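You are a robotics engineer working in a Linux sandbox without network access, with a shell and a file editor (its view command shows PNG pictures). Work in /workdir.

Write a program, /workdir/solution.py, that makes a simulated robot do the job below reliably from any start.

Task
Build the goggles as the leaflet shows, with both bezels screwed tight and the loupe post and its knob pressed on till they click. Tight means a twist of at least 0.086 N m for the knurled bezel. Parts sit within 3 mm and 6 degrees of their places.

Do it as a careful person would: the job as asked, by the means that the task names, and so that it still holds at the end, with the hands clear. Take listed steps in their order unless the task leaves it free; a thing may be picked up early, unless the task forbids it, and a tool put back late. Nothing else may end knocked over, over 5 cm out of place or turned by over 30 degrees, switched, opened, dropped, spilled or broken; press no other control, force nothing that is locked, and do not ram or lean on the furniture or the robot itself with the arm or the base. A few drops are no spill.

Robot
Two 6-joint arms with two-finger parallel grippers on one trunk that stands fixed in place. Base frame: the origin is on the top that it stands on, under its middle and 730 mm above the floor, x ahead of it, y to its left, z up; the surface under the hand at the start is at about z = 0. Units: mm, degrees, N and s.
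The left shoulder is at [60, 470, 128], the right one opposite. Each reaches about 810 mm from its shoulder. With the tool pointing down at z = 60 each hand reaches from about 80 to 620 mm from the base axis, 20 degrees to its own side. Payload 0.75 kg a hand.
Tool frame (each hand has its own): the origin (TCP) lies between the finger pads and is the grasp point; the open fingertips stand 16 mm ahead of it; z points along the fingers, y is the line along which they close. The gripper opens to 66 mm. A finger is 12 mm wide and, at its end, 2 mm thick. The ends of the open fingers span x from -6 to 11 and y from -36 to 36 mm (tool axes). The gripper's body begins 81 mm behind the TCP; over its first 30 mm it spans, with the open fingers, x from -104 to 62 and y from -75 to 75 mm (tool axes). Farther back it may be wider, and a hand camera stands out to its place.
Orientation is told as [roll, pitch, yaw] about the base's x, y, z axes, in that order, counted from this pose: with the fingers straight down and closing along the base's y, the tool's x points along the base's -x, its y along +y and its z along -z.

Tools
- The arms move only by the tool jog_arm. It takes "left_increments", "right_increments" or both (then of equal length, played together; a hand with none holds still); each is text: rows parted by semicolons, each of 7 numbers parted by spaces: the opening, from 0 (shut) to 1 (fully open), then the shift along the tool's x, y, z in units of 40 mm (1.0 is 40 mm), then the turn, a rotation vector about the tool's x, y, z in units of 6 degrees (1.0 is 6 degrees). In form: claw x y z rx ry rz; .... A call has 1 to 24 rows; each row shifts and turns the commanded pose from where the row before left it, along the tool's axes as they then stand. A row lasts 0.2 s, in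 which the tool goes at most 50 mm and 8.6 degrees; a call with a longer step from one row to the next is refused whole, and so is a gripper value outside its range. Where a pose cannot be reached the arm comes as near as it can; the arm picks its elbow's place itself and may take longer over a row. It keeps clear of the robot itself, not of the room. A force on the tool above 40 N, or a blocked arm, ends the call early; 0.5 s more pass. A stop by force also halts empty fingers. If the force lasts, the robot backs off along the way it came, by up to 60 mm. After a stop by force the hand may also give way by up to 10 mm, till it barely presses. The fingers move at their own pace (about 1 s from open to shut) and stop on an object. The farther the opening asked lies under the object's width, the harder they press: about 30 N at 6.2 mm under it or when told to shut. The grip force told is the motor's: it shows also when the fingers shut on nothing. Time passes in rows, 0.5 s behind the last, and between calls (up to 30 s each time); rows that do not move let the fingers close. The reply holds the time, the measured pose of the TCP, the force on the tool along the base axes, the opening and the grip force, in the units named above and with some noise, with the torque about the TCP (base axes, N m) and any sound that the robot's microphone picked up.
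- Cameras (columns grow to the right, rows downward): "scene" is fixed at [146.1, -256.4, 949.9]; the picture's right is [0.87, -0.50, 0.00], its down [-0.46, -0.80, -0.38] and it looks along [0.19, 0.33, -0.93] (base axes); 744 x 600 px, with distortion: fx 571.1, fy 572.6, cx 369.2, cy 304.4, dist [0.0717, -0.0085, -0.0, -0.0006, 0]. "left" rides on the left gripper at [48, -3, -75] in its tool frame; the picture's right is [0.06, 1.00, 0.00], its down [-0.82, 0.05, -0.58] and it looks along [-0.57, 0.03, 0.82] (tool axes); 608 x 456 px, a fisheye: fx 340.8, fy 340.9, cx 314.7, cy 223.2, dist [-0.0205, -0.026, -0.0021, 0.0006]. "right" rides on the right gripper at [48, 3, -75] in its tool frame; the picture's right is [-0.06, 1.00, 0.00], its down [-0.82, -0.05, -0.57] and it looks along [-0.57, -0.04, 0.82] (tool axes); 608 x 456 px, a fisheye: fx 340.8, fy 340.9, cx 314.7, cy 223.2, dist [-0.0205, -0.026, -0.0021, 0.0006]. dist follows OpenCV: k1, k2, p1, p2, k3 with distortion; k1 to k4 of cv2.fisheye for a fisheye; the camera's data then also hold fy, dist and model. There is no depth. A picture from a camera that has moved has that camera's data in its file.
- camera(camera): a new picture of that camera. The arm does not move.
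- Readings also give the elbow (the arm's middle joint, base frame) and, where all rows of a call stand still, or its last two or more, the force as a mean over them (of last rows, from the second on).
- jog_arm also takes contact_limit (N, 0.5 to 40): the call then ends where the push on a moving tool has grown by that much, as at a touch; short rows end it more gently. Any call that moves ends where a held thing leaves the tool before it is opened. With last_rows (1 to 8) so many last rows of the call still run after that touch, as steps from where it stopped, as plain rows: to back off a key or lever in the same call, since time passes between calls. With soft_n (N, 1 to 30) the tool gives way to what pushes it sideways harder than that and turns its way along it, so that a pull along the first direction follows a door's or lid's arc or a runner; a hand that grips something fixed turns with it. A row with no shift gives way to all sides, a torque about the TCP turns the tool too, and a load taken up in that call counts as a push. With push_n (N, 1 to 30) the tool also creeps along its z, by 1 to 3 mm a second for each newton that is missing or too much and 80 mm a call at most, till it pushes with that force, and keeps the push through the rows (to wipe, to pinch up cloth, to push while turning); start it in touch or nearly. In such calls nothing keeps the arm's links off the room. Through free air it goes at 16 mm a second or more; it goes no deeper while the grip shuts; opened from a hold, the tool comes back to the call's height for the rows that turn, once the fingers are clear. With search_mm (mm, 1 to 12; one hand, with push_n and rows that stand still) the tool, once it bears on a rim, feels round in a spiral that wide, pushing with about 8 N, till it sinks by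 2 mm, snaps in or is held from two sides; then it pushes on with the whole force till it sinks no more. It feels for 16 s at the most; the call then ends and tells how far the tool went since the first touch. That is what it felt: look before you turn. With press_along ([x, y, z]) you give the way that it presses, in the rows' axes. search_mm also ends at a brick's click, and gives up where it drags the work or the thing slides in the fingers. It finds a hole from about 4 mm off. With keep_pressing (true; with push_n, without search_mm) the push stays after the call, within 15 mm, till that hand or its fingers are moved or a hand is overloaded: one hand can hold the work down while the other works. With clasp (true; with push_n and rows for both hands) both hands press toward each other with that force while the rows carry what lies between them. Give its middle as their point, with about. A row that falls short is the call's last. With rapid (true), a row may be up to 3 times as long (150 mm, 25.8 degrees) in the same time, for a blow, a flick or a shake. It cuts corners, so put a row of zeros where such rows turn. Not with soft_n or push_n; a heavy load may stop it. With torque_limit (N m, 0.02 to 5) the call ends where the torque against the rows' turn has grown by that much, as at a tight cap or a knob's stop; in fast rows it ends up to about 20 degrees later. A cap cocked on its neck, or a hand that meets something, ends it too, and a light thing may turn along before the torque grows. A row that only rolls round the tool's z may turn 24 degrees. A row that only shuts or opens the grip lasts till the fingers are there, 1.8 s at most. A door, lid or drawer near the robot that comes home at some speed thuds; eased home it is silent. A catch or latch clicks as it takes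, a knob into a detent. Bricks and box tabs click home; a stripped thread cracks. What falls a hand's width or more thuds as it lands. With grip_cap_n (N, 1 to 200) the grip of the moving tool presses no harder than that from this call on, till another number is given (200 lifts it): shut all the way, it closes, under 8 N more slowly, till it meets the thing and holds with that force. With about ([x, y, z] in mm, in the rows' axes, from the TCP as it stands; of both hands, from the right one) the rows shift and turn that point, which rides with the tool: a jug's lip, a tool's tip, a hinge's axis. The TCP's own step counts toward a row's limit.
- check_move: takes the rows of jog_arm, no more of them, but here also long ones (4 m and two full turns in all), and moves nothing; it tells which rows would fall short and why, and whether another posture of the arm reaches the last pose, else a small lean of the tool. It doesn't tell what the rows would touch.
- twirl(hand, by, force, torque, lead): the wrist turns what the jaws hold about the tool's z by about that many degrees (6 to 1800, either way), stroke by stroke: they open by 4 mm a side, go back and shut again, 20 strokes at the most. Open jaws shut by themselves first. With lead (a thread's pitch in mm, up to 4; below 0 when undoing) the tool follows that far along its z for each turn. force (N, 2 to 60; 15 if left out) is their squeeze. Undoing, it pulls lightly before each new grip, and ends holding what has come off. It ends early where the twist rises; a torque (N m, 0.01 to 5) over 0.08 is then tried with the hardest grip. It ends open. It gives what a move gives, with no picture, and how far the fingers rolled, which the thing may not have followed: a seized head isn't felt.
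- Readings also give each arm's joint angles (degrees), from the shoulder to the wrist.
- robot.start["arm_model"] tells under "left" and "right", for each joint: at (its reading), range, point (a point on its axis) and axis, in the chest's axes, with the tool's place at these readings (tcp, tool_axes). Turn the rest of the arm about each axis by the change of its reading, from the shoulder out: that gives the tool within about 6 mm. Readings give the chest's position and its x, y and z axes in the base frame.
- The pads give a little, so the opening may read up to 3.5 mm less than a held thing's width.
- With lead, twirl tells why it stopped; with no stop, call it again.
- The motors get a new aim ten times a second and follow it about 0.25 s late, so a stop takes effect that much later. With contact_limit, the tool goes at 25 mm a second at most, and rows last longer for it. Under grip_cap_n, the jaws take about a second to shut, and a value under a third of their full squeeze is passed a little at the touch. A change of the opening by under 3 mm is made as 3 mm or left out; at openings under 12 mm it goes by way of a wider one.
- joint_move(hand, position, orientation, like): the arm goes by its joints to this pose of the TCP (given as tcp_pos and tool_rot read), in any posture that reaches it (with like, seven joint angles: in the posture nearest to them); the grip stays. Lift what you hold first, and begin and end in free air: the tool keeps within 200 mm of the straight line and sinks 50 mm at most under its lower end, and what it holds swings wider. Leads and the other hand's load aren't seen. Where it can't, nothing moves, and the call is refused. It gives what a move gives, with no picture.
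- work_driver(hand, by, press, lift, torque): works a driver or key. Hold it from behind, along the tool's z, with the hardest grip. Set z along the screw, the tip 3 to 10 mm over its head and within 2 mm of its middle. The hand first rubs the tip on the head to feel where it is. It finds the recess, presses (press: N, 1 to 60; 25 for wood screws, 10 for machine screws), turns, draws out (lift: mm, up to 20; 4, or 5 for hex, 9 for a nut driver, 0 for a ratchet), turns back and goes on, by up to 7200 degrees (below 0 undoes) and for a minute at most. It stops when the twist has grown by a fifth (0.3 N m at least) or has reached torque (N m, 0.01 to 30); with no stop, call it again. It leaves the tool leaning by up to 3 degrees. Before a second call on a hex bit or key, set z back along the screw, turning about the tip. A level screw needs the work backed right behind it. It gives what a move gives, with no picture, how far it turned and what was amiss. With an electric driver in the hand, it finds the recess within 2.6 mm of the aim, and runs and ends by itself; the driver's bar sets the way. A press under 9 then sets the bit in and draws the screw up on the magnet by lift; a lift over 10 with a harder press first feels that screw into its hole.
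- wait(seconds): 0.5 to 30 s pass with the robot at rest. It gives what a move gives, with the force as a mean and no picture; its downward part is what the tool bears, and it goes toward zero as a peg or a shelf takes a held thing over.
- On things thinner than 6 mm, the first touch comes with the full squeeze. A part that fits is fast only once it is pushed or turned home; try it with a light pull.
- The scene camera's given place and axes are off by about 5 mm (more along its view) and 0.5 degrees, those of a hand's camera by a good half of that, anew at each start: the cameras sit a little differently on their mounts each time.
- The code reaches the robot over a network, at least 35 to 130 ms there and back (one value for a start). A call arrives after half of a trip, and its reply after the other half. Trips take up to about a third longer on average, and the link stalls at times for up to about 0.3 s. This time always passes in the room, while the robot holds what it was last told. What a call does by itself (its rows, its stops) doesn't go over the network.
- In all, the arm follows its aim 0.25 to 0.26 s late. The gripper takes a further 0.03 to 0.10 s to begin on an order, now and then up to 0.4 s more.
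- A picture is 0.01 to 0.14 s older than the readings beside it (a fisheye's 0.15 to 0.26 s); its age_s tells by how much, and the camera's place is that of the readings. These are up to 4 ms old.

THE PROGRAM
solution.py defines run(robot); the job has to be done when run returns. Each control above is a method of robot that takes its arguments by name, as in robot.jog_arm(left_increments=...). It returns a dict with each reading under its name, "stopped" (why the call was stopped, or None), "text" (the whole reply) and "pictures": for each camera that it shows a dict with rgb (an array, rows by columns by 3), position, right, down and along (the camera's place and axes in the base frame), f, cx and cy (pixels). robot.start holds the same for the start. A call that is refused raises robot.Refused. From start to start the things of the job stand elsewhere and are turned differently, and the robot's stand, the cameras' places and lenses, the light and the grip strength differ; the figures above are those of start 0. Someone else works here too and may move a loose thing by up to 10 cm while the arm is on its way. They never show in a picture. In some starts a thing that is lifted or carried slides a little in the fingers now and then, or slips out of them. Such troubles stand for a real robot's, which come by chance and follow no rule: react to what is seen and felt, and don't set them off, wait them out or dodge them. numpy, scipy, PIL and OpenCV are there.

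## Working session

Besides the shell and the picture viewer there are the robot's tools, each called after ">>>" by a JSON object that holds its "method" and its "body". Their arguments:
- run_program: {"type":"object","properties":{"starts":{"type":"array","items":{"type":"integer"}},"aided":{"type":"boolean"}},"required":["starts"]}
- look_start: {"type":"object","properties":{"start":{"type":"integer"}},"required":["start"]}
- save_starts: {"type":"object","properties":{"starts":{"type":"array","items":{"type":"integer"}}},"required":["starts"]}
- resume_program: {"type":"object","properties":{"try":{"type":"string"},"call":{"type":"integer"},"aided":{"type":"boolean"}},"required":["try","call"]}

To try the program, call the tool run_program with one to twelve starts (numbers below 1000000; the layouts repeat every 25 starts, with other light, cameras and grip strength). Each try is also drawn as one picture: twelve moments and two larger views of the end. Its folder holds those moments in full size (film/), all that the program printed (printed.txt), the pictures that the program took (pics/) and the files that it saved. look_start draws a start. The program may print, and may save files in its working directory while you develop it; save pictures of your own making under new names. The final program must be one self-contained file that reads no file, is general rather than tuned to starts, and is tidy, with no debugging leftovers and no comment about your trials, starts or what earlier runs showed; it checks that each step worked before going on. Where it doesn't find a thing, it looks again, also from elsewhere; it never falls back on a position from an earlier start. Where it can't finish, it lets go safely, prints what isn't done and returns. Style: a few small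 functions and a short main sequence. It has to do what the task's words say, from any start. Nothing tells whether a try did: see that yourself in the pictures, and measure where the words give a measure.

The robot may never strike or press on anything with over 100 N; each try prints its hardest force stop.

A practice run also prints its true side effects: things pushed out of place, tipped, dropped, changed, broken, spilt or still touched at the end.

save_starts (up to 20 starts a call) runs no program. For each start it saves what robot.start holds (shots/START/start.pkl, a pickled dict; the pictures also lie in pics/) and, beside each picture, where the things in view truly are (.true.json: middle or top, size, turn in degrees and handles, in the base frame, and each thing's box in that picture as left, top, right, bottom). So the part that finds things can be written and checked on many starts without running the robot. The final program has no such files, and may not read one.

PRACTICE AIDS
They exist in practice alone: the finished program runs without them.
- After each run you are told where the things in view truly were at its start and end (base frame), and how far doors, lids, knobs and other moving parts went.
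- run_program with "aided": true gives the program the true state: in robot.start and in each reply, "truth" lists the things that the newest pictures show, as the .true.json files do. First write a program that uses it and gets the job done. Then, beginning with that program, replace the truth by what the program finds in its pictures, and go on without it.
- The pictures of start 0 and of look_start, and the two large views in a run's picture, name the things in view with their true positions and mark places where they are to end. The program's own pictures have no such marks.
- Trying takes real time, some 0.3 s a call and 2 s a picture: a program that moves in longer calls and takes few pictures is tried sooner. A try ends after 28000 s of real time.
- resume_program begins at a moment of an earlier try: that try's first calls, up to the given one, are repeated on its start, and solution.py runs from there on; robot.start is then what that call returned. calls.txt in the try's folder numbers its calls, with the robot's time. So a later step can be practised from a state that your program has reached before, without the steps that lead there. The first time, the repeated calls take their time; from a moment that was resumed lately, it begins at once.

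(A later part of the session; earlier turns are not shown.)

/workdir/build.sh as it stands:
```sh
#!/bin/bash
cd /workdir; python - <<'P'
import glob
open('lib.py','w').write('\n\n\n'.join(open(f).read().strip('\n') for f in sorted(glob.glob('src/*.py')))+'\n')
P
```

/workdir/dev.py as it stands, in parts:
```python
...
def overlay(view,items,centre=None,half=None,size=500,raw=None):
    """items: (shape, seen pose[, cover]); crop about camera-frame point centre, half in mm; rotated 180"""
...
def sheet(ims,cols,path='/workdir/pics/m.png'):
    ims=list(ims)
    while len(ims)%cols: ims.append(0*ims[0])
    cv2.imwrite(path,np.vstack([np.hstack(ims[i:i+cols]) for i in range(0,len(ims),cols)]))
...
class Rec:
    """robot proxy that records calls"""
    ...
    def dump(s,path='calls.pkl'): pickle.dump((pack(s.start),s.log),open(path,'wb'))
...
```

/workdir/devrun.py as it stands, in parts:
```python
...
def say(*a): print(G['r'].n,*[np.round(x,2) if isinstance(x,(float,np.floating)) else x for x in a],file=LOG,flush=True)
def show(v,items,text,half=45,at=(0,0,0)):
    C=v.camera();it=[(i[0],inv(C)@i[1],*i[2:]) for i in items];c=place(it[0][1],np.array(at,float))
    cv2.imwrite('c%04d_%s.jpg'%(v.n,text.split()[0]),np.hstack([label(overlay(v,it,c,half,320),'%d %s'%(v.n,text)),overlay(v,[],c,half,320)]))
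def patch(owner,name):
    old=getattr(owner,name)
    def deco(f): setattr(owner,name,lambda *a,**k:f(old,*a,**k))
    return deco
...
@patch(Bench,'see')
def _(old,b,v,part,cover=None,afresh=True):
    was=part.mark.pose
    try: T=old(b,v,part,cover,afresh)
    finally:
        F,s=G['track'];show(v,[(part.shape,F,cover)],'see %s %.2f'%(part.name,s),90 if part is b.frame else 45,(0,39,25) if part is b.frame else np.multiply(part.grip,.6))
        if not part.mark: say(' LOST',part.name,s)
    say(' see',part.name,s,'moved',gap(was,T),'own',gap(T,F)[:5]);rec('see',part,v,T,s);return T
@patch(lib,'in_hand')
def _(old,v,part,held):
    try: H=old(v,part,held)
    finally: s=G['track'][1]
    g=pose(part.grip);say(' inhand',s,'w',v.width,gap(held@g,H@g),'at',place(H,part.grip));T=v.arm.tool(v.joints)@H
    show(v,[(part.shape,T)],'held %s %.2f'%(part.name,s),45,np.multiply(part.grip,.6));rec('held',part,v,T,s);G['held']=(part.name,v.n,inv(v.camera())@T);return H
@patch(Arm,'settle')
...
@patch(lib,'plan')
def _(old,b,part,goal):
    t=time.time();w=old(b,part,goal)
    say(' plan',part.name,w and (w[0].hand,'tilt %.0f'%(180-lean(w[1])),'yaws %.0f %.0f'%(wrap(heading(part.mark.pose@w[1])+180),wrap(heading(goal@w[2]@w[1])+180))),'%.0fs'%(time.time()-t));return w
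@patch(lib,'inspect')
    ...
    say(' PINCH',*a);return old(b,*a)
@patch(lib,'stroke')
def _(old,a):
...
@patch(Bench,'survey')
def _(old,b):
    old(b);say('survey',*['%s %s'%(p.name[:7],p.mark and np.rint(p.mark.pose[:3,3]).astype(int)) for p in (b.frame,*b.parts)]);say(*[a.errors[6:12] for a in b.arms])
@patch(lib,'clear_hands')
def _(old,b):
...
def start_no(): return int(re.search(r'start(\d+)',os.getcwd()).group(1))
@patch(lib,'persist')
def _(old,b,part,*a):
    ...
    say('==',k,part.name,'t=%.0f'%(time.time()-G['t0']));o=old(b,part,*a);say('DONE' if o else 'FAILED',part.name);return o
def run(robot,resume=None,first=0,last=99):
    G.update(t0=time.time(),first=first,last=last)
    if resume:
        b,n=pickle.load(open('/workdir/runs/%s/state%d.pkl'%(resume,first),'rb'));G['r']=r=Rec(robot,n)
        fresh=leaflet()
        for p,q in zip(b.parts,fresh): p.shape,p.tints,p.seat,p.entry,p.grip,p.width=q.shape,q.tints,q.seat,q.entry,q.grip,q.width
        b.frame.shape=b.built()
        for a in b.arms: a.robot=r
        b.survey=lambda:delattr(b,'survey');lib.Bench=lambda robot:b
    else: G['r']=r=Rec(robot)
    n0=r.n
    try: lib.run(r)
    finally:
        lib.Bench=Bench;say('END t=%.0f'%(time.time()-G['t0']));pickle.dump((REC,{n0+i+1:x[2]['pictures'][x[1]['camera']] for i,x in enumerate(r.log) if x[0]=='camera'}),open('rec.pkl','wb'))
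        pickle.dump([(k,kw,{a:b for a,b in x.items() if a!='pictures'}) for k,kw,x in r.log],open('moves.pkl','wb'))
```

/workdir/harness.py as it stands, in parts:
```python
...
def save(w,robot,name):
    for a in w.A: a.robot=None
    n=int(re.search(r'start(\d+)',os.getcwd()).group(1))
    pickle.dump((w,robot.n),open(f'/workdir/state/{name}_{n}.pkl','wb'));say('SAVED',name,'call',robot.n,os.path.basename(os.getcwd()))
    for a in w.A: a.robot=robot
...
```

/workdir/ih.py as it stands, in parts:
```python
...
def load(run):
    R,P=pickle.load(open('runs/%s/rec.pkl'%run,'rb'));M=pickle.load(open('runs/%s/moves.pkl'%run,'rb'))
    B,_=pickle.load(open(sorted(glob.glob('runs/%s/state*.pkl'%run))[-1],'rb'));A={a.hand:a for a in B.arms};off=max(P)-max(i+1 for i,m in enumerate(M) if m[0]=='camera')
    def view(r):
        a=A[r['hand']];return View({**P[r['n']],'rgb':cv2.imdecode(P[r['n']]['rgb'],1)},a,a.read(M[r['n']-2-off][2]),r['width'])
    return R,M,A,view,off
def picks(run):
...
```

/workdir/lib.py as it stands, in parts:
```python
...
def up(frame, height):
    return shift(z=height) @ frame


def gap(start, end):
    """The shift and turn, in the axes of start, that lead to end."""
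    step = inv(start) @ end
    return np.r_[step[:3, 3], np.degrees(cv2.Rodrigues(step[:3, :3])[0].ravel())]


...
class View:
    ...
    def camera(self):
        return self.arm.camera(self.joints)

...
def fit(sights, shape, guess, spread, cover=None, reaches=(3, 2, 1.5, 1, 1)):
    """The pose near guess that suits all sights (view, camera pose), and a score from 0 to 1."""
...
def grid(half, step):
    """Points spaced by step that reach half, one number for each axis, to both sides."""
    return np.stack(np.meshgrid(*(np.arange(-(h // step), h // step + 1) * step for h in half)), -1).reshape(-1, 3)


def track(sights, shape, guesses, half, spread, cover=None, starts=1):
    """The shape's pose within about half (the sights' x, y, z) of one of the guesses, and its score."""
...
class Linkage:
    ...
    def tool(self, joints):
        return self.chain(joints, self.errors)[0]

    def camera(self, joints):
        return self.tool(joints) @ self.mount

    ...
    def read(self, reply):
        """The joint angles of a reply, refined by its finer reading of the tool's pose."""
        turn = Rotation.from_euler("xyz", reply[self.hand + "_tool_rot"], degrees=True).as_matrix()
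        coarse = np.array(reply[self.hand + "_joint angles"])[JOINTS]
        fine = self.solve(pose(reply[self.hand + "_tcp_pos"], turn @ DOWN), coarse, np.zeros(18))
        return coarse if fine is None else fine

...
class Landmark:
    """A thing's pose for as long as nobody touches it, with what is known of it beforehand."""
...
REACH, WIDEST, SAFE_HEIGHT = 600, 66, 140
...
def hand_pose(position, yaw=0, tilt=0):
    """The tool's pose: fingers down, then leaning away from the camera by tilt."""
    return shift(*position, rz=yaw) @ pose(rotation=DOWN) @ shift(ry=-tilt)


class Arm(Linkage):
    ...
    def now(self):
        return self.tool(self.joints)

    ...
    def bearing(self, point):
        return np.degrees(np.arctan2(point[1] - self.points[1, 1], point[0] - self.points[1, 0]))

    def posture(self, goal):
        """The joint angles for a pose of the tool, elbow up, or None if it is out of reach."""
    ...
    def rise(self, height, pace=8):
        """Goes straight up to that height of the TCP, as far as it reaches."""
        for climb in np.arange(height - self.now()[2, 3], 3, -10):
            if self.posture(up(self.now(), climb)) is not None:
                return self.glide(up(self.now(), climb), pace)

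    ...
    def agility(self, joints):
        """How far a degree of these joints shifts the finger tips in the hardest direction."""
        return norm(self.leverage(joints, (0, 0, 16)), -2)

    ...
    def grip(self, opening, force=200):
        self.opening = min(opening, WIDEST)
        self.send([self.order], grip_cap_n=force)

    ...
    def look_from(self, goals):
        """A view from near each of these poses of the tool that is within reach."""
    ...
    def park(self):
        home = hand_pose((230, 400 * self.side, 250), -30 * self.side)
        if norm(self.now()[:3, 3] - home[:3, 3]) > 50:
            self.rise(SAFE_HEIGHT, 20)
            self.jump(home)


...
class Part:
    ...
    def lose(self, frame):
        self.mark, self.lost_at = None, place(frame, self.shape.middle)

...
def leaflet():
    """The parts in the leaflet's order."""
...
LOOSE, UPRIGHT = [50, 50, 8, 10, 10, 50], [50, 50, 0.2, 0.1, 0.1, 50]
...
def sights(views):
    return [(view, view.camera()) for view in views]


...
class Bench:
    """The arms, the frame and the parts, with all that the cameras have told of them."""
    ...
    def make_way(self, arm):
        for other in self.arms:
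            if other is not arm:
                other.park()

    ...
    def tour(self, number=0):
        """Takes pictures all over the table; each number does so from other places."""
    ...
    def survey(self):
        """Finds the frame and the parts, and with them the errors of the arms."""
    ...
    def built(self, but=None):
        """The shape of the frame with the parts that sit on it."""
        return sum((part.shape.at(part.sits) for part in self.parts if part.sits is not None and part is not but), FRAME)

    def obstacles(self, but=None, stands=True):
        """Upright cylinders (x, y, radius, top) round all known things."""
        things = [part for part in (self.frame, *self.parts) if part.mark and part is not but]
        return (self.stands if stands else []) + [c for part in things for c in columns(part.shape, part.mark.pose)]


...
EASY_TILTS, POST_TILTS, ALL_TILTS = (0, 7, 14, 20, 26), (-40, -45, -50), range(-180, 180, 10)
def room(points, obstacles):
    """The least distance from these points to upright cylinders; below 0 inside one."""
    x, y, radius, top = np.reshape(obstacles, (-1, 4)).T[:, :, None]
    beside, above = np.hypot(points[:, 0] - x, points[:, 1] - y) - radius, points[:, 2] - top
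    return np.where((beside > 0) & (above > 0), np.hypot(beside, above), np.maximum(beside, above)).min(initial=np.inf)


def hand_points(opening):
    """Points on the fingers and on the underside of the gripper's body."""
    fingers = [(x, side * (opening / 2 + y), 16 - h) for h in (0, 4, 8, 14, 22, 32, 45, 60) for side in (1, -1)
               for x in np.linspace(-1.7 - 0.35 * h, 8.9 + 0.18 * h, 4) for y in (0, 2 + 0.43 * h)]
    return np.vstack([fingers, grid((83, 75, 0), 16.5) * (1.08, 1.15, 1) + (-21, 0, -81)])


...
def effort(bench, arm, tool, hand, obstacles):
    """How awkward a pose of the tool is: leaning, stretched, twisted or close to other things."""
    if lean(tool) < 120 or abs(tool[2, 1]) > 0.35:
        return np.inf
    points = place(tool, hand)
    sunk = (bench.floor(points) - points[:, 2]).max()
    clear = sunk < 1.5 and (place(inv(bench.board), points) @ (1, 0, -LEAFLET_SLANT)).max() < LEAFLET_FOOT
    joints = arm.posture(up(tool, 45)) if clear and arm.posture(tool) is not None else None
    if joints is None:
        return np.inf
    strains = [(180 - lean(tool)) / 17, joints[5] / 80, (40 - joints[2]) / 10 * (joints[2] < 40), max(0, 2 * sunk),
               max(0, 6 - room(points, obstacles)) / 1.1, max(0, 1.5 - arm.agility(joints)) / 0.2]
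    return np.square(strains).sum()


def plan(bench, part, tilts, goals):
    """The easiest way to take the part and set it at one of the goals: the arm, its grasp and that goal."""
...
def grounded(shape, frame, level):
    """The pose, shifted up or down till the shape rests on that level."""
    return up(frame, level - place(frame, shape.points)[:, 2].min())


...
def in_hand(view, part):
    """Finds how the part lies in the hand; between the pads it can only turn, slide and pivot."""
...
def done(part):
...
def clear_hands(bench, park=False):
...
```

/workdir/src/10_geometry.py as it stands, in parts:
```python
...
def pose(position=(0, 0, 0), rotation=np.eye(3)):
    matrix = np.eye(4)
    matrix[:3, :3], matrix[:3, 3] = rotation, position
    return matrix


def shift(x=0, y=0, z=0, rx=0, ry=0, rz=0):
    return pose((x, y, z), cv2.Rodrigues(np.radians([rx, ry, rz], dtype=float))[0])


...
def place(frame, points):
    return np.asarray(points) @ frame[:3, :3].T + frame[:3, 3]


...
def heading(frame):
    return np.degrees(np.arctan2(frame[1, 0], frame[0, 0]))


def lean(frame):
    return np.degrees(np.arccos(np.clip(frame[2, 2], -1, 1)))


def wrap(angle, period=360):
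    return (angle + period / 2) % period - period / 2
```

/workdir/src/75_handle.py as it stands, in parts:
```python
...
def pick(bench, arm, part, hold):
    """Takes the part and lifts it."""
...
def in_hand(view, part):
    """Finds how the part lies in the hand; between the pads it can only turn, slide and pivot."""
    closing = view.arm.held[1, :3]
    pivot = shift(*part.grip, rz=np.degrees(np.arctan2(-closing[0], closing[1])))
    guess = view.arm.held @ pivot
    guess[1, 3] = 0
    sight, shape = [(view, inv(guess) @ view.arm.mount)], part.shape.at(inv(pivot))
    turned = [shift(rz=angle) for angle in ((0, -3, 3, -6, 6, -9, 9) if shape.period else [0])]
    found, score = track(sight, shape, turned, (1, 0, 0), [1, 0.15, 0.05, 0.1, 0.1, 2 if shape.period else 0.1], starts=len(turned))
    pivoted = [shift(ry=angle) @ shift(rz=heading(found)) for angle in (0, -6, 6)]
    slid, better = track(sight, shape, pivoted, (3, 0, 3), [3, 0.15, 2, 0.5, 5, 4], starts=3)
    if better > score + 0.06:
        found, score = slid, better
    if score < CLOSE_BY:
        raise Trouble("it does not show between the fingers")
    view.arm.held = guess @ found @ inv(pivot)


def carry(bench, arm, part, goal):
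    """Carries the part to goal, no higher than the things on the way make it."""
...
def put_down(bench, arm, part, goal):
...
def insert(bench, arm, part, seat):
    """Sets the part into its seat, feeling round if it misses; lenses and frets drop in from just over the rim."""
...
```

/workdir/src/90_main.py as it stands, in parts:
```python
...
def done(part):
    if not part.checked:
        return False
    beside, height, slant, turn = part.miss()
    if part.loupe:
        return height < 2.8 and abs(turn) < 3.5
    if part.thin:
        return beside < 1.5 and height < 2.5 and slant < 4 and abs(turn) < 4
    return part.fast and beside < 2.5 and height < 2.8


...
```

```bash
cd /workdir; export OMP_NUM_THREADS=1 OPENBLAS_NUM_THREADS=1; sed -i 's/        return height < 2.8 and abs(turn) < 3.5/        return abs(turn) < 3.5/' src/90_main.py; ./build.sh
grep -h "INSPECT knob" runs/03[45]*/log.txt | sed 's/  */ /g;s/\[ /[/' | awk '{printf "%s %s | ", $4,$6} NR%6==0{print ""}'; echo
cat > t7.py <<'P'
from ih import *
for run in sys.argv[1:]:
    for part,v0,seen,j,V in picks(run):
        if 'fret' not in part.name and 'loupe' not in part.name: continue
        F,s=fit(sights([v0]),part.shape,v0.camera()@seen,[3,3,.05,.05,.05,.3]);a=v0.arm;a.held=h=inv(a.tool(j))@F;o=[]
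        for v in V[:3]:
            in_hand(v,part);o.append(gap(h@pose(part.grip),a.held@pose(part.grip))[[2,5]])
        print(run,part.name,*o)
P
python t7.py 035_start16 035_start25 035_start32 035_start35; grep -h -A8 "== 2" runs/035_start{16,32,35}/log.txt | grep -E "see|inhand" | sed 's/  */ /g' | cut -c1-120
```

```text
0.52 3.79 | 0.59 -0.41 | 0.63 2.02 | 0.63 1.26 | 0.45 2.25 | 0.48 3.65 | 
0.52 -0.59 | 0.62 1.45 | 0.57 0.04 | 0.6 1.56 | 0.54 1.52 | 0.67 2.28 | 
0.47 1.08 | 0.52 2.32 | 0.53 0.42 | 0.56 1.67 | 0.57 -0.01 | 0.58 1.75 | 
0.58 1.37 | 0.61 1.94 | 0.61 1.52 | 0.61 1.48 | 0.62 -0.4 | 0.6 1.71 | 
0.52 -0.32 | 0.59 2.09 | 0.54 1.13 | 0.53 2.42 | 0.54 1.15 | 
035_start16 cog fret [0.59 3.97] [0.59 3.97]
035_start16 cross fret [0.02 0.2 ] [0.02 0.25]
035_start16 loupe post [-0.01 -0.  ] [-0.02  0.  ]
035_start16 large loupe [ 0.03 -0.11] [ 0.05 -0.13]
035_start16 small loupe [-0.01  4.49] [-0.03 -4.51]
035_start25 cog fret [0.03 0.07] [0.07 0.3 ]
035_start25 cross fret [0.02 0.09] [0.01 0.13]
035_start25 loupe post [0.01 0.  ] [ 0.03 -0.  ]
035_start25 large loupe [ 0.02 -0.54] [ 0.02 -0.61]
035_start25 small loupe [0.05 1.23] [0.07 1.5 ]
035_start32 cog fret [-0.02  0.05] [-0.01  0.2 ]
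035_start32 cross fret [0.03 0.1 ] [0.05 0.02]
035_start32 loupe post [0.02 0.  ] [0.03 0.  ]
035_start32 large loupe [-0.    0.25] [0.02 0.13]
035_start32 small loupe [0.03 0.07] [0.04 0.08]
035_start35 cog fret [0.03 4.15] [0.03 4.23]
035_start35 cross fret [0.04 0.13] [0.05 0.21]
035_start35 loupe post [0.01 0.  ] [ 0.02 -0.  ] [ 0.04 -0.  ]
035_start35 large loupe [ 0.04 -0.39] [ 0.06 -0.49]
035_start35 small loupe [-0.   -0.03] [-0.01  0.05]
149 see cog fret 0.75 moved [-0.68 0.18 0.22 -0.05 -0.01 0.06] own [-0.03 -0.05 0. -0.56 -0.14]
153 see cog fret 0.74 moved [-0.05 -0.21 0.06 -0.05 0.01 0.02] own [-0.05 -0.29 0.52 -0.61 0.1 ]
160 inhand 0.56 w 46.2 [ 0.2 2.04 0.61 -0.29 0.35 -1.49] at [ 3.42 0.03 16.62]
165 inhand 0.57 w 46.2 [-0. -0.07 0.01 0.01 0.05 -0.9 ] at [ 3.48 -0.01 16.6 ]
175 see cog fret 0.73 moved [-0.02 0.67 0.07 -0.06 -0.03 0.05] own [-0.05 -0.04 0.16 -0.51 -0.12]
179 see cog fret 0.72 moved [-0.06 0.09 0.02 -0.04 0.01 -0.02] own [-0.1 0.11 0.24 -0.37 0.08]
188 inhand 0.66 w 46.6 [ 0.48 -0.09 -0.02 -0.07 0.01 0.03] at [ 6.34 0.1 16.01]
193 inhand 0.65 w 46.6 [-0.14 -0.12 0.01 -0.03 0.01 0.1 ] at [ 6.51 0.13 15.94]
138 see cog fret 0.73 moved [-0.1 0.59 0.27 -0.02 0. 0.27] own [-0.03 -0.09 0.34 -0.52 -0.13]
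142 see cog fret 0.68 moved [-0.01 -0.18 0.1 -0.03 -0. -0.02] own [-0. -0.21 0.6 -0.38 0.01]
150 inhand 0.56 w 46.0 [ 0.7 1.93 -0.03 0.12 0.54 -2.07] at [ 3.85 -0.01 17.24]
155 inhand 0.6 w 46.0 [ 0.02 -0.08 0. -0.01 0.05 -0.11] at [ 3.9 -0.06 17.22]
```

```bash
cd /workdir; export OMP_NUM_THREADS=1 OPENBLAS_NUM_THREADS=1; cat > t7.py <<'P'
from ih import *
ims=[]
for run,name in [('035_start16','small'),('035_start16','cog'),('035_start35','cog'),('035_start32','cog'),('035_start25','small')]:
    for part,v0,seen,j,V in picks(run):
        if name not in part.name: continue
        F,s=fit(sights([v0]),part.shape,v0.camera()@seen,[3,3,.05,.05,.05,.3]);a=v0.arm;held=inv(a.tool(j))@F
        closing=held[1,:3];pivot=shift(*part.grip,rz=np.degrees(np.arctan2(-closing[0],closing[1])));guess=held@pivot;guess[1,3]=0;sh=part.shape.at(inv(pivot))
        for v in V[:2]:
            S=[(v,inv(guess)@a.mount)]
            R=[track(S,sh,[shift(rz=x)],(1,0,0),[1,.15,.05,.1,.1,2]) for x in (-9,-6,-3,0,3,6,9)]
            print(run,name,' '.join('%.1f:%.2f'%(heading(T),s) for T,s in R))
            a.held=held;in_hand(v,part);print('    ',gap(guess,a.held@pivot));T=inv(a.mount)@a.held
            ims.append(overlay(v,[(part.shape,T)],place(T,part.shape.middle),42,400))
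sheet(ims[:8],4)
P
python t7.py
```

```text
035_start16 small -9.0:0.59 -6.0:0.59 -3.0:0.59 -0.0:0.58 3.0:0.59 4.5:0.60 9.4:0.57
     [ 0.41 -0.04 -0.01  0.    0.02  4.49]
035_start16 small -9.0:0.52 -6.0:0.51 -3.0:0.48 -0.0:0.52 3.0:0.51 4.6:0.52 8.5:0.50
     [ 1.12 -0.08 -1.75  0.03  2.24 -9.  ]
035_start16 cog -5.1:0.28 -1.8:0.34 -0.2:0.37 0.5:0.38 5.7:0.34 6.3:0.37 7.2:0.39
     [1.9  0.03 0.59 0.12 0.26 3.97]
035_start16 cog -5.5:0.42 -4.3:0.43 0.4:0.45 1.0:0.45 1.8:0.43 6.4:0.45 7.0:0.46
     [1.57 0.02 0.9  0.53 0.67 4.08]
035_start35 cog -5.2:0.51 -3.5:0.53 -2.1:0.53 -0.6:0.49 4.1:0.59 4.9:0.51 8.0:0.48
     [ 1.56  0.08  0.03 -0.   -0.03  4.15]
035_start35 cog -4.8:0.53 -3.1:0.55 -2.3:0.55 3.5:0.55 4.1:0.60 4.4:0.59 9.1:0.53
     [ 1.48  0.03  0.03  0.06 -0.04  4.07]
035_start32 cog -7.3:0.60 -6.6:0.60 -0.0:0.65 0.0:0.65 0.6:0.62 6.2:0.59 7.0:0.59
     [ 0.09  0.11 -0.02 -0.04  0.05  0.05]
035_start32 cog -6.5:0.59 -6.3:0.59 -0.6:0.57 0.2:0.65 0.5:0.62 5.7:0.57 7.0:0.58
     [-0.09  0.13  0.   -0.01  0.04  0.19]
035_start25 small -7.2:0.47 -4.1:0.25 -1.4:0.52 1.2:0.74 4.2:0.46 6.4:0.41 9.7:0.31
     [ 1.65  0.21  0.05  0.23 -0.01  1.23]
035_start25 small -5.1:0.44 -1.7:0.48 -1.3:0.52 1.4:0.70 4.0:0.43 6.4:0.41 9.3:0.32
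     [ 1.63  0.2   0.04  0.2  -0.01  1.43]
```

View /workdir/pics/m.png

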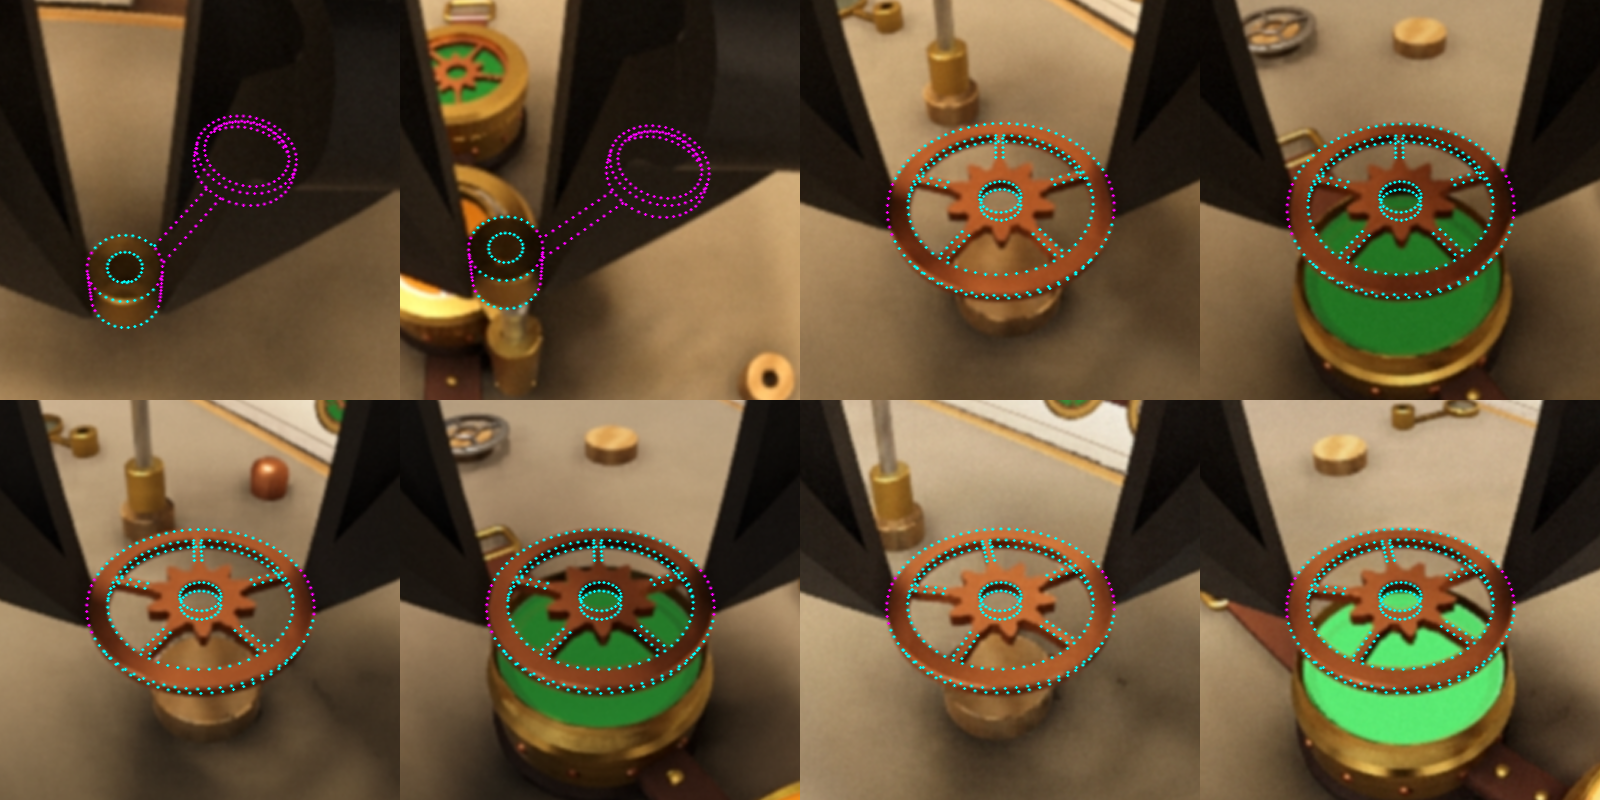

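```bash
cd /workdir; export OMP_NUM_THREADS=1 OPENBLAS_NUM_THREADS=1; python - <<'P'
def sub(f,a,b,n=1):
    s=open(f).read(); assert s.count(a)>=1,(f,a); open(f,'w').write(s.replace(a,b) if n==0 else s.replace(a,b,n))
sub('src/75_handle.py','''    turned = [shift(rz=angle) for angle in ((0, -3, 3, -6, 6, -9, 9) if shape.period else [0])]
    found, score = track(sight, shape, turned, (1, 0, 0), [1, 0.15, 0.05, 0.1, 0.1, 2 if shape.period else 0.1], starts=len(turned))
''','''    play, spread = 2.5 if part.width > 40 else 1, [1, 0.15, 0.05, 0.1, 0.1, 2 if shape.period else 0.1]
    turned = [track(sight, shape, [shift(rz=angle)], (play, 0, 0), spread) for angle in (range(-9, 10, 3) if shape.period else [0])]
    found, score = max(turned, key=lambda result: result[1] - 0.006 * abs(heading(result[0])))
''')
sub('src/75_handle.py','[3, 0.15, 2, 0.5, 5, 4], starts=3)','[3, 0.15, 2, 0.5, 5, 2], starts=3)')
d='devrun.py'
sub(d,'''def _(old,b,v,part,cover=None,afresh=True):
    was=part.mark.pose
    try: T=old(b,v,part,cover,afresh)
    finally:
        F,s=G['track'];show(v,[(part.shape,F,cover)]''','''def _(old,b,v,part,cover=None,afresh=True,shape=None):
    was=part.mark.pose
    try: T=old(b,v,part,cover,afresh,shape)
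    finally:
        F,s=G['track'];show(v,[(shape or part.shape,F,cover)]''')
sub(d,'''def _(old,v,part,held):
    try: H=old(v,part,held)
    finally: s=G['track'][1]
''','''def _(old,v,part):
    held=v.arm.held
    try: old(v,part)
    finally: s=G['track'][1]
    H=v.arm.held
''')
sub(d,"inv(v.camera())@T);return H","inv(v.camera())@T)")
sub(d,'''def _(old,b,part,goal):
    t=time.time();w=old(b,part,goal)
    say(' plan',part.name,w and (w[0].hand,'tilt %.0f'%(180-lean(w[1])),'yaws %.0f %.0f'%(wrap(heading(part.mark.pose@w[1])+180),wrap(heading(goal@w[2]@w[1])+180))),'%.0fs'%(time.time()-t));return w''',
'''def _(old,b,part,tilts,goals):
    t=time.time();w=old(b,part,tilts,goals)
    say(' plan',part.name,'lean %.0f>%.0f'%(lean(part.mark.pose),lean(goals[0])),w and (w[0].hand,'hold %.0f'%(180-lean(w[1])),[told(T@w[1]) for T in (part.mark.pose,w[2])]),'%.0fs'%(time.time()-t));return w
def told(T): return 'yaw %.0f tilt %.0f side %.0f'%(np.degrees(np.arctan2(-T[0,1],T[1,1])),-np.degrees(np.arcsin(T[2,0])),np.degrees(np.arcsin(T[2,1])))''')
sub(d,'''@patch(lib,'stroke')''','''@patch(lib,'twist')
def _(old,b,part,a):
    say(' TWIST',a);return old(b,part,a)
@patch(lib,'stroke')''')
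sub(d,'''def _(old,b):
    say('TROUBLE',traceback.format_exc().strip().split('\\n')[-1]);old(b)''','''def _(old,b,park=False):
    if not park: say('TROUBLE',traceback.format_exc().strip().split('\\n')[-1])
    old(b,park)''')
s=open(d).read();a=s.index("@patch(lib,'persist')");b=s.index('def run(')
s=s[:a]+'''def save(b,name):
    r=G['r']
    for arm in b.arms: arm.robot=None
    pickle.dump((b,r.n),open(name,'wb'))
    for arm in b.arms: arm.robot=r
class Stop(Exception): pass
@patch(lib,'install')
def _(old,b,part):
    G['b']=b;k=b.parts.index(part)
    if k>G.get('last',99): raise Stop
    save(b,'state%04d.pkl'%G['r'].n)
    say('==',k,part.name,'t=%.0f'%(time.time()-G['t0']));old(b,part);say('DONE' if done(part) else 'not done',part.name)
def restore(robot,resume,call):
    b,n=pickle.load(open('/workdir/runs/%s/state%04d.pkl'%(resume,call),'rb'));G['r']=r=Rec(robot,n);G['b']=b
    for p,q in zip(b.parts,leaflet()): p.shape,p.tints,p.seat,p.entry,p.grip,p.width=q.shape,q.tints,q.seat,q.entry,q.grip,q.width
    b.frame.shape=b.built()
    for a in b.arms: a.robot=r
    return b
def run(robot,resume=None,call=0,last=99,main=None):
    G.update(t0=time.time(),last=last)
    if resume:
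        b=restore(robot,resume,call);r=G['r'];b.survey=lambda:delattr(b,'survey');lib.Bench=lambda robot:b
    else: G['r']=r=Rec(robot)
    n0=r.n
    try: (main or lib.run)(r)
    except Stop: pass
    finally:
        lib.Bench=Bench;say('END t=%.0f'%(time.time()-G['t0']));pickle.dump((REC,{n0+i+1:x[2]['pictures'][x[1]['camera']] for i,x in enumerate(r.log) if x[0]=='camera'}),open('rec.pkl','wb'))
        pickle.dump([(k,kw,{a:b for a,b in x.items() if a!='pictures'}) for k,kw,x in r.log],open('moves.pkl','wb'))
'''
open(d,'w').write(s)
P
./build.sh
cat > scatter.py <<'P'
"""dev: scatters all parts in odd poses and takes tours and close views"""
from devrun import *
def close_goals(arm,spot):
    return [hand_pose((*spot[:2],125),arm.bearing(spot)+t,10)@shift(x=30) for t in (-135,-45,45,135)]
def truths(r,n0):
    T={}
    for k,kw,x in r.log[n0:]:
        t=x.get('truth') or []
        for t in (t['things'] if isinstance(t,dict) else t):
            if 'size' in t: T[t['name'],tuple(np.rint(np.array(t['centre'])/30)) if 'bezel' in t['name'] else 0]=t
    return list(T.values())
def main(r):
    rng=np.random.default_rng(start_no());G['b']=b=lib.Bench(r);b.survey();sets={'first':list(range(1,r.n+1))}
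    spots=[(x,y) for x,y in [(245,-130),(245,-50),(240,130),(245,215),(400,-215),(420,120),(290,290),(290,-230),(470,50),(240,40)]];rng.shuffle(spots);used=0
    for i in [6]+list(rng.permutation([0,1,2,3,4,5,7,8,9])):
        part=b.parts[i];mode=rng.choice(['frame','drop','side'],p=[.3,.45,.25]);say('##',part.name,mode)
        if not part.mark: continue
        try:
            F=b.frame.mark.pose
            if mode=='frame':
                a=rng.uniform(0,6.28);c=place(F,(0,78*rng.integers(2),0))+rng.uniform(22,45)*np.array([np.cos(a),np.sin(a),0])
                goals=[shift(*c[:2],62,rz=t)@pose(-part.shape.middle*(1,1,0)) for t in range(0,360,24)];w=lib.plan(b,part,EASY_TILTS,goals)
            else:
                w=None
                for _ in range(10):
                    c=spots[used%10];used+=1
                    if room(np.array([[*c,9.]]),b.obstacles(part))<30: continue
                    for slant in ([104,96,90] if mode=='drop' else [90]):
                        goals=[grounded(part.shape,shift(*c,0,rz=t)@shift(ry=slant)@shift(rz=s)@pose(-part.shape.middle),9+25*(mode=='drop')) for t in range(0,360,24) for s in ((0,180) if part.loupe else range(0,360,12))]
                        w=lib.plan(b,part,range(-60,70,8),goals)
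                        if w: break
                    if w: break
            if not w: continue
            arm,hold,goal=w;pick(b,arm,part,hold)
            if mode=='side': put_down(b,arm,part,goal)
            else:
                carry(b,arm,part,goal);arm.grip(WIDEST);arm.rise(arm.now()[2,3]+40);part.lose(goal)
            b.stands.append((*part.lost_at[:2],30,40))
        except Trouble as t:
            print(part.name,t);lib.clear_hands(b)
    b.stands=b.stands[:5]
    for a in b.arms: a.grip(WIDEST)
    n=r.n;b.tour();sets['again']=list(range(n+1,r.n+1));T=truths(r,n)
    for t in T:
        if 'frame' in t['name'] or max(t['size'])>100: continue
        c=np.array(t['centre']);arm=b.arms[int(c[1]<20)];b.make_way(arm);n=r.n;arm.look_from(close_goals(arm,c));sets[t['name'],*c]=list(range(n+1,r.n+1))
        say('TRUE',t['name'],t['centre'],t['size'],t.get('yaw'),t.get('tilt'))
    for a in b.arms: a.park()
    pickle.dump((sets,T),open('sets.pkl','wb'));save(b,'state%04d.pkl'%r.n)
P
cat > solution.py <<'P'
import sys
sys.path.insert(0,'/workdir')
import devrun,scatter,lib
def run(robot):
    n=devrun.start_no()
    if n in (37,38):
        @devrun.patch(lib,'aim')
        def _(old,b,arm,part,entry): return old(b,arm,part,entry@lib.shift(rz=(8 if n==37 else -6)*('fret' in part.name)))
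    devrun.run(robot,main=scatter.main if n>=1000 else None)
P
cat > t8.py <<'P'
from dev import *
import itertools
B,_=pickle.load(open('runs/035_start17/state0.pkl','rb'));B.stands=B.stands[1:]
for p,q in zip(B.parts,leaflet()): p.shape,p.grip=q.shape,q.grip
def told(T): return 'yaw %.0f tilt %.0f side %.0f'%(np.degrees(np.arctan2(-T[0,1],T[1,1])),-np.degrees(np.arcsin(T[2,0])),np.degrees(np.arcsin(T[2,1])))
def rep(p,f):
    t=time.time()
    try: w=f(B,p)
    except Trouble as e: w=None
    print(p.name,'lean %.0f'%lean(p.mark.pose),f.__name__,w and (w[0].hand,'lean %.0f'%lean(w[2]),[(told(T@w[1]),round(w[0].agility(w[0].posture(up(T@w[1],45))),2),round(effort(B,w[0],T@w[1],hand_points(p.opening),B.obstacles(p)),1)) for T in (p.mark.pose,w[2])]),'%.0fs'%(time.time()-t),flush=True);return w
if len(sys.argv)<2:
  for p in B.parts: rep(p,plan_to_seat) or rep(p,plan_to_rest)
else:
  for i,sl in ((6,90),(1,90),(4,180),(7,172),(9,90),(2,30)):
    for c,a in (((380,-60),20),((390,170),110),((260,200),200),((260,-100),290)):
        p=B.parts[i];o=p.mark;p.mark=Landmark(grounded(p.shape,shift(*c,0,rz=a)@shift(ry=sl)@pose(-p.shape.middle),9),LOOSE)
        for k in range(3):
            if rep(p,plan_to_seat): break
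            w=rep(p,plan_to_rest)
            if not w or lean(w[2])<85: break
            p.mark=Landmark(w[2],LOOSE)
        p.mark=o;print()
P
python t8.py; python t8.py 1
```

```text
green lens lean 0 plan_to_seat ('right', 'lean 0', [('yaw 47 tilt 14 side 0', np.float64(1.62), np.float64(0.7)), ('yaw 72 tilt 14 side -0', np.float64(2.67), np.float64(1.7))]) 1s
orange lens lean 0 plan_to_seat ('left', 'lean 0', [('yaw -34 tilt -0 side 0', np.float64(2.27), np.float64(0.0)), ('yaw -60 tilt 0 side -0', np.float64(2.77), np.float64(0.2))]) 1s
cog fret lean 0 plan_to_seat ('right', 'lean 0', [('yaw 60 tilt 14 side -0', np.float64(1.89), np.float64(0.7)), ('yaw 60 tilt 14 side -0', np.float64(2.66), np.float64(2.0))]) 1s
cross fret lean 0 plan_to_seat ('left', 'lean 0', [('yaw -48 tilt -0 side 0', np.float64(2.07), np.float64(0.0)), ('yaw -48 tilt 0 side -0', np.float64(2.77), np.float64(0.5))]) 1s
left bezel lean 0 plan_to_seat ('left', 'lean 0', [('yaw -60 tilt 0 side -0', np.float64(1.93), np.float64(0.0)), ('yaw -60 tilt 0 side -0', np.float64(2.44), np.float64(0.0))]) 0s
right bezel lean 11 plan_to_seat ('right', 'lean 0', [('yaw 84 tilt 0 side -11', np.float64(1.9), np.float64(0.4)), ('yaw 72 tilt -0 side -0', np.float64(2.81), np.float64(0.0))]) 0s
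loupe post lean 0 plan_to_seat ('right', 'lean 0', [('yaw 48 tilt 7 side -0', np.float64(2.68), np.float64(0.2)), ('yaw 60 tilt 7 side -0', np.float64(2.47), np.float64(0.2))]) 1s
large loupe lean 0 plan_to_seat ('left', 'lean 0', [('yaw -58 tilt 7 side 0', np.float64(2.56), np.float64(0.2)), ('yaw -48 tilt 7 side -0', np.float64(2.75), np.float64(0.2))]) 1s
small loupe lean 0 plan_to_seat None 0s
small loupe lean 0 plan_to_rest ('left', 'lean 0', [('yaw -72 tilt 14 side 0', np.float64(2.59), np.float64(1.1)), ('yaw -72 tilt 14 side 0', np.float64(1.65), np.float64(0.7))]) 1s
knob lean 0 plan_to_seat ('left', 'lean 0', [('yaw -71 tilt 7 side 0', np.float64(2.41), np.float64(0.4)), ('yaw -60 tilt 7 side -0', np.float64(2.86), np.float64(0.2))]) 1s
loupe post lean 90 plan_to_seat None 0s
loupe post lean 90 plan_to_rest ('left', 'lean 90', [('yaw 20 tilt 0 side -12', np.float64(2.66), np.float64(2.1)), ('yaw -109 tilt -0 side -0', np.float64(2.29), np.float64(0.3))]) 0s
loupe post lean 90 plan_to_seat ('left', 'lean 0', [('yaw 71 tilt 45 side -0', np.float64(3.45), np.float64(10.1)), ('yaw 48 tilt -45 side -0', np.float64(2.94), np.float64(8.1))]) 0s

loupe post lean 90 plan_to_seat ('left', 'lean 0', [('yaw -70 tilt 40 side 0', np.float64(1.09), np.float64(17.1)), ('yaw 48 tilt -50 side -0', np.float64(3.0), np.float64(9.7))]) 0s

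loupe post lean 90 plan_to_seat ('left', 'lean 0', [('yaw 20 tilt 40 side 0', np.float64(2.33), np.float64(8.1)), ('yaw 48 tilt -50 side -0', np.float64(3.0), np.float64(9.7))]) 0s

loupe post lean 90 plan_to_seat ('right', 'lean 0', [('yaw 110 tilt 40 side 0', np.float64(1.74), np.float64(7.0)), ('yaw 144 tilt -50 side 0', np.float64(3.29), np.float64(9.3))]) 0s

orange lens lean 90 plan_to_seat None 0s
orange lens lean 90 plan_to_rest ('right', 'lean 12', [('yaw 20 tilt -20 side 12', np.float64(3.16), np.float64(2.7)), ('yaw -0 tilt 58 side -0', np.float64(3.01), np.float64(13.8))]) 1s

orange lens lean 90 plan_to_seat None 0s
orange lens lean 90 plan_to_rest ('left', 'lean 12', [('yaw -70 tilt 39 side -12', np.float64(1.63), np.float64(6.9)), ('yaw -108 tilt -38 side 0', np.float64(3.35), np.float64(5.2))]) 3s

orange lens lean 90 plan_to_seat None 0s
orange lens lean 90 plan_to_rest ('left', 'lean 12', [('yaw -160 tilt -50 side 0', np.float64(2.6), np.float64(9.0)), ('yaw -36 tilt 28 side 2', np.float64(1.5), np.float64(3.3))]) 4s

orange lens lean 90 plan_to_seat None 0s
orange lens lean 90 plan_to_rest ('right', 'lean 12', [('yaw -70 tilt -40 side 0', np.float64(1.8), np.float64(6.6)), ('yaw 120 tilt 38 side 0', np.float64(1.98), np.float64(6.0))]) 2s

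left bezel lean 180 plan_to_seat None 0s
left bezel lean 180 plan_to_rest ('right', 'lean 80', [('yaw 116 tilt 50 side -0', np.float64(2.57), np.float64(10.4)), ('yaw 180 tilt -50 side 0', np.float64(2.88), np.float64(9.4))]) 18s

left bezel lean 180 plan_to_seat None 0s
left bezel lean 180 plan_to_rest ('left', 'lean 80', [('yaw -106 tilt 50 side -0', np.float64(2.48), np.float64(10.9)), ('yaw -132 tilt -50 side 0', np.float64(3.33), np.float64(9.1))]) 16s

left bezel lean 180 plan_to_seat None 0s
left bezel lean 180 plan_to_rest ('right', 'lean 80', [('yaw 44 tilt 50 side 0', np.float64(1.68), np.float64(9.3)), ('yaw 180 tilt -50 side 0', np.float64(2.88), np.float64(9.4))]) 18s

left bezel lean 180 plan_to_seat None 0s
left bezel lean 180 plan_to_rest ('left', 'lean 80', [('yaw -34 tilt 50 side -0', np.float64(1.75), np.float64(9.9)), ('yaw -132 tilt -50 side 0', np.float64(3.33), np.float64(9.1))]) 21s

large loupe lean 172 plan_to_seat None 0s
large loupe lean 172 plan_to_rest ('left', 'lean 80', [('yaw 8 tilt 58 side 2', np.float64(3.13), np.float64(13.0)), ('yaw -10 tilt -49 side -12', np.float64(3.38), np.float64(9.3))]) 8s

large loupe lean 172 plan_to_seat None 0s
large loupe lean 172 plan_to_rest ('left', 'lean 80', [('yaw 110 tilt -32 side 0', np.float64(1.23), np.float64(7.6)), ('yaw -0 tilt 60 side 0', np.float64(2.88), np.float64(14.9))]) 6s

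large loupe lean 172 plan_to_seat None 0s
large loupe lean 172 plan_to_rest ('left', 'lean 80', [('yaw -160 tilt -42 side 0', np.float64(2.26), np.float64(6.6)), ('yaw -24 tilt 50 side 0', np.float64(1.83), np.float64(10.6))]) 8s

large loupe lean 172 plan_to_seat None 0s
large loupe lean 172 plan_to_rest ('right', 'lean 80', [('yaw -70 tilt -32 side 0', np.float64(1.64), np.float64(5.1)), ('yaw -0 tilt 60 side 0', np.float64(3.05), np.float64(14.6))]) 11s

knob lean 90 plan_to_seat None 0s
knob lean 90 plan_to_rest ('right', 'lean 12', [('yaw 20 tilt -20 side 12', np.float64(3.13), np.float64(2.0)), ('yaw -0 tilt 58 side -0', np.float64(3.01), np.float64(13.8))]) 1s

knob lean 90 plan_to_seat None 0s
knob lean 90 plan_to_rest ('left', 'lean 0', [('yaw 110 tilt -30 side 0', np.float64(1.27), np.float64(13.0)), ('yaw -0 tilt 60 side 0', np.float64(2.89), np.float64(22.1))]) 1s

knob lean 90 plan_to_seat None 0s
knob lean 90 plan_to_rest ('left', 'lean 0', [('yaw -160 tilt -39 side -12', np.float64(2.61), np.float64(11.9)), ('yaw -12 tilt 50 side 0', np.float64(2.26), np.float64(16.2))]) 1s

knob lean 90 plan_to_seat None 0s
knob lean 90 plan_to_rest ('right', 'lean 0', [('yaw 110 tilt 50 side 0', np.float64(1.97), np.float64(11.0)), ('yaw 156 tilt -40 side 0', np.float64(3.19), np.float64(8.9))]) 1s

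cog fret lean 30 plan_to_seat ('right', 'lean 0', [('yaw 20 tilt -10 side 0', np.float64(2.97), np.float64(0.5)), ('yaw 72 tilt 20 side -0', np.float64(2.27), np.float64(2.0))]) 0s

cog fret lean 30 plan_to_seat ('left', 'lean 0', [('yaw 78 tilt -11 side -17', np.float64(1.42), np.float64(3.6)), ('yaw -36 tilt 14 side -0', np.float64(1.95), np.float64(1.3))]) 1s

cog fret lean 30 plan_to_seat ('left', 'lean 0', [('yaw -170 tilt -15 side -6', np.float64(2.09), np.float64(2.5)), ('yaw -84 tilt 14 side -0', np.float64(1.99), np.float64(1.4))]) 1s

cog fret lean 30 plan_to_seat ('right', 'lean 0', [('yaw -60 tilt -9 side 6', np.float64(1.8), np.float64(2.6)), ('yaw 84 tilt 20 side 0', np.float64(2.34), np.float64(2.0))]) 1s
```

```bash
cd /workdir; export OMP_NUM_THREADS=1 OPENBLAS_NUM_THREADS=1; python - <<'P'
def sub(f,a,b,n=1):
    s=open(f).read(); assert s.count(a)>=1,(f,a); open(f,'w').write(s.replace(a,b) if n==0 else s.replace(a,b,n))
sub('src/70_plan.py','''"""Points on the fingers and on the underside of the gripper's body."""''','''"""Points on the fingers, on the camera and on the underside of the gripper's body."""''')
sub('src/70_plan.py','np.vstack([fingers, grid(','np.vstack([fingers, (65, -21, -63), (65, 21, -63), grid(')
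sub('src/70_plan.py','''    strains = [(180 - lean(tool)) / 17, joints[5] / 80, (40 - joints[2]) / 10 * (joints[2] < 40), max(0, 2 * sunk),
               max(0, 6 - room(points, obstacles)) / 1.1, max(0, 1.5 - arm.agility(joints)) / 0.2]
    return np.square(strains).sum()''','''    excesses = [(40 - joints[2]) / 10, (1.5 - arm.agility(joints)) / 0.2, 2 * sunk, (6 - room(points, obstacles)) / 1.1]
    return np.square([(180 - lean(tool)) / 17, tool[2, 1] / 0.12, joints[5] / 80, *np.maximum(excesses, 0)]).sum()''')
P
./build.sh; python t8.py | sed 's/np.float64//g' | cut -c1-170; python -c "
import pyflakes" 2>&1; python -m pyflakes lib.py 2>&1 | head
```

```text
green lens lean 0 plan_to_seat ('right', 'lean 0', [('yaw 47 tilt 14 side 0', (1.62), (0.7)), ('yaw 72 tilt 14 side -0', (2.67), (1.7))]) 1s
orange lens lean 0 plan_to_seat ('left', 'lean 0', [('yaw -34 tilt -0 side 0', (2.27), (0.0)), ('yaw -60 tilt 0 side -0', (2.77), (0.2))]) 1s
cog fret lean 0 plan_to_seat ('right', 'lean 0', [('yaw 60 tilt 14 side -0', (1.89), (0.7)), ('yaw 60 tilt 14 side -0', (2.66), (2.0))]) 1s
cross fret lean 0 plan_to_seat ('left', 'lean 0', [('yaw -48 tilt -0 side 0', (2.07), (0.0)), ('yaw -48 tilt 0 side -0', (2.77), (0.5))]) 1s
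left bezel lean 0 plan_to_seat ('left', 'lean 0', [('yaw -60 tilt 0 side -0', (1.93), (0.0)), ('yaw -60 tilt 0 side -0', (2.44), (0.0))]) 0s
right bezel lean 11 plan_to_seat ('right', 'lean 0', [('yaw 156 tilt -10 side -3', (1.89), (1.3)), ('yaw 72 tilt -0 side -0', (2.81), (0.0))]) 0s
loupe post lean 0 plan_to_seat ('right', 'lean 0', [('yaw 48 tilt 7 side -0', (2.68), (0.2)), ('yaw 60 tilt 7 side -0', (2.47), (0.2))]) 1s
large loupe lean 0 plan_to_seat ('left', 'lean 0', [('yaw -58 tilt 7 side 0', (2.56), (0.2)), ('yaw -48 tilt 7 side -0', (2.75), (0.2))]) 1s
small loupe lean 0 plan_to_seat None 0s
small loupe lean 0 plan_to_rest ('left', 'lean 0', [('yaw -72 tilt 14 side 0', (2.59), (1.1)), ('yaw -72 tilt 14 side 0', (1.65), (0.7))]) 1s
knob lean 0 plan_to_seat ('left', 'lean 0', [('yaw -71 tilt 7 side 0', (2.41), (0.4)), ('yaw -60 tilt 7 side -0', (2.86), (0.2))]) 0s
Traceback (most recent call last):
  File "<string>", line 2, in <module>
    import pyflakes
ModuleNotFoundError: No module named 'pyflakes'
python3.13: No module named pyflakes
```

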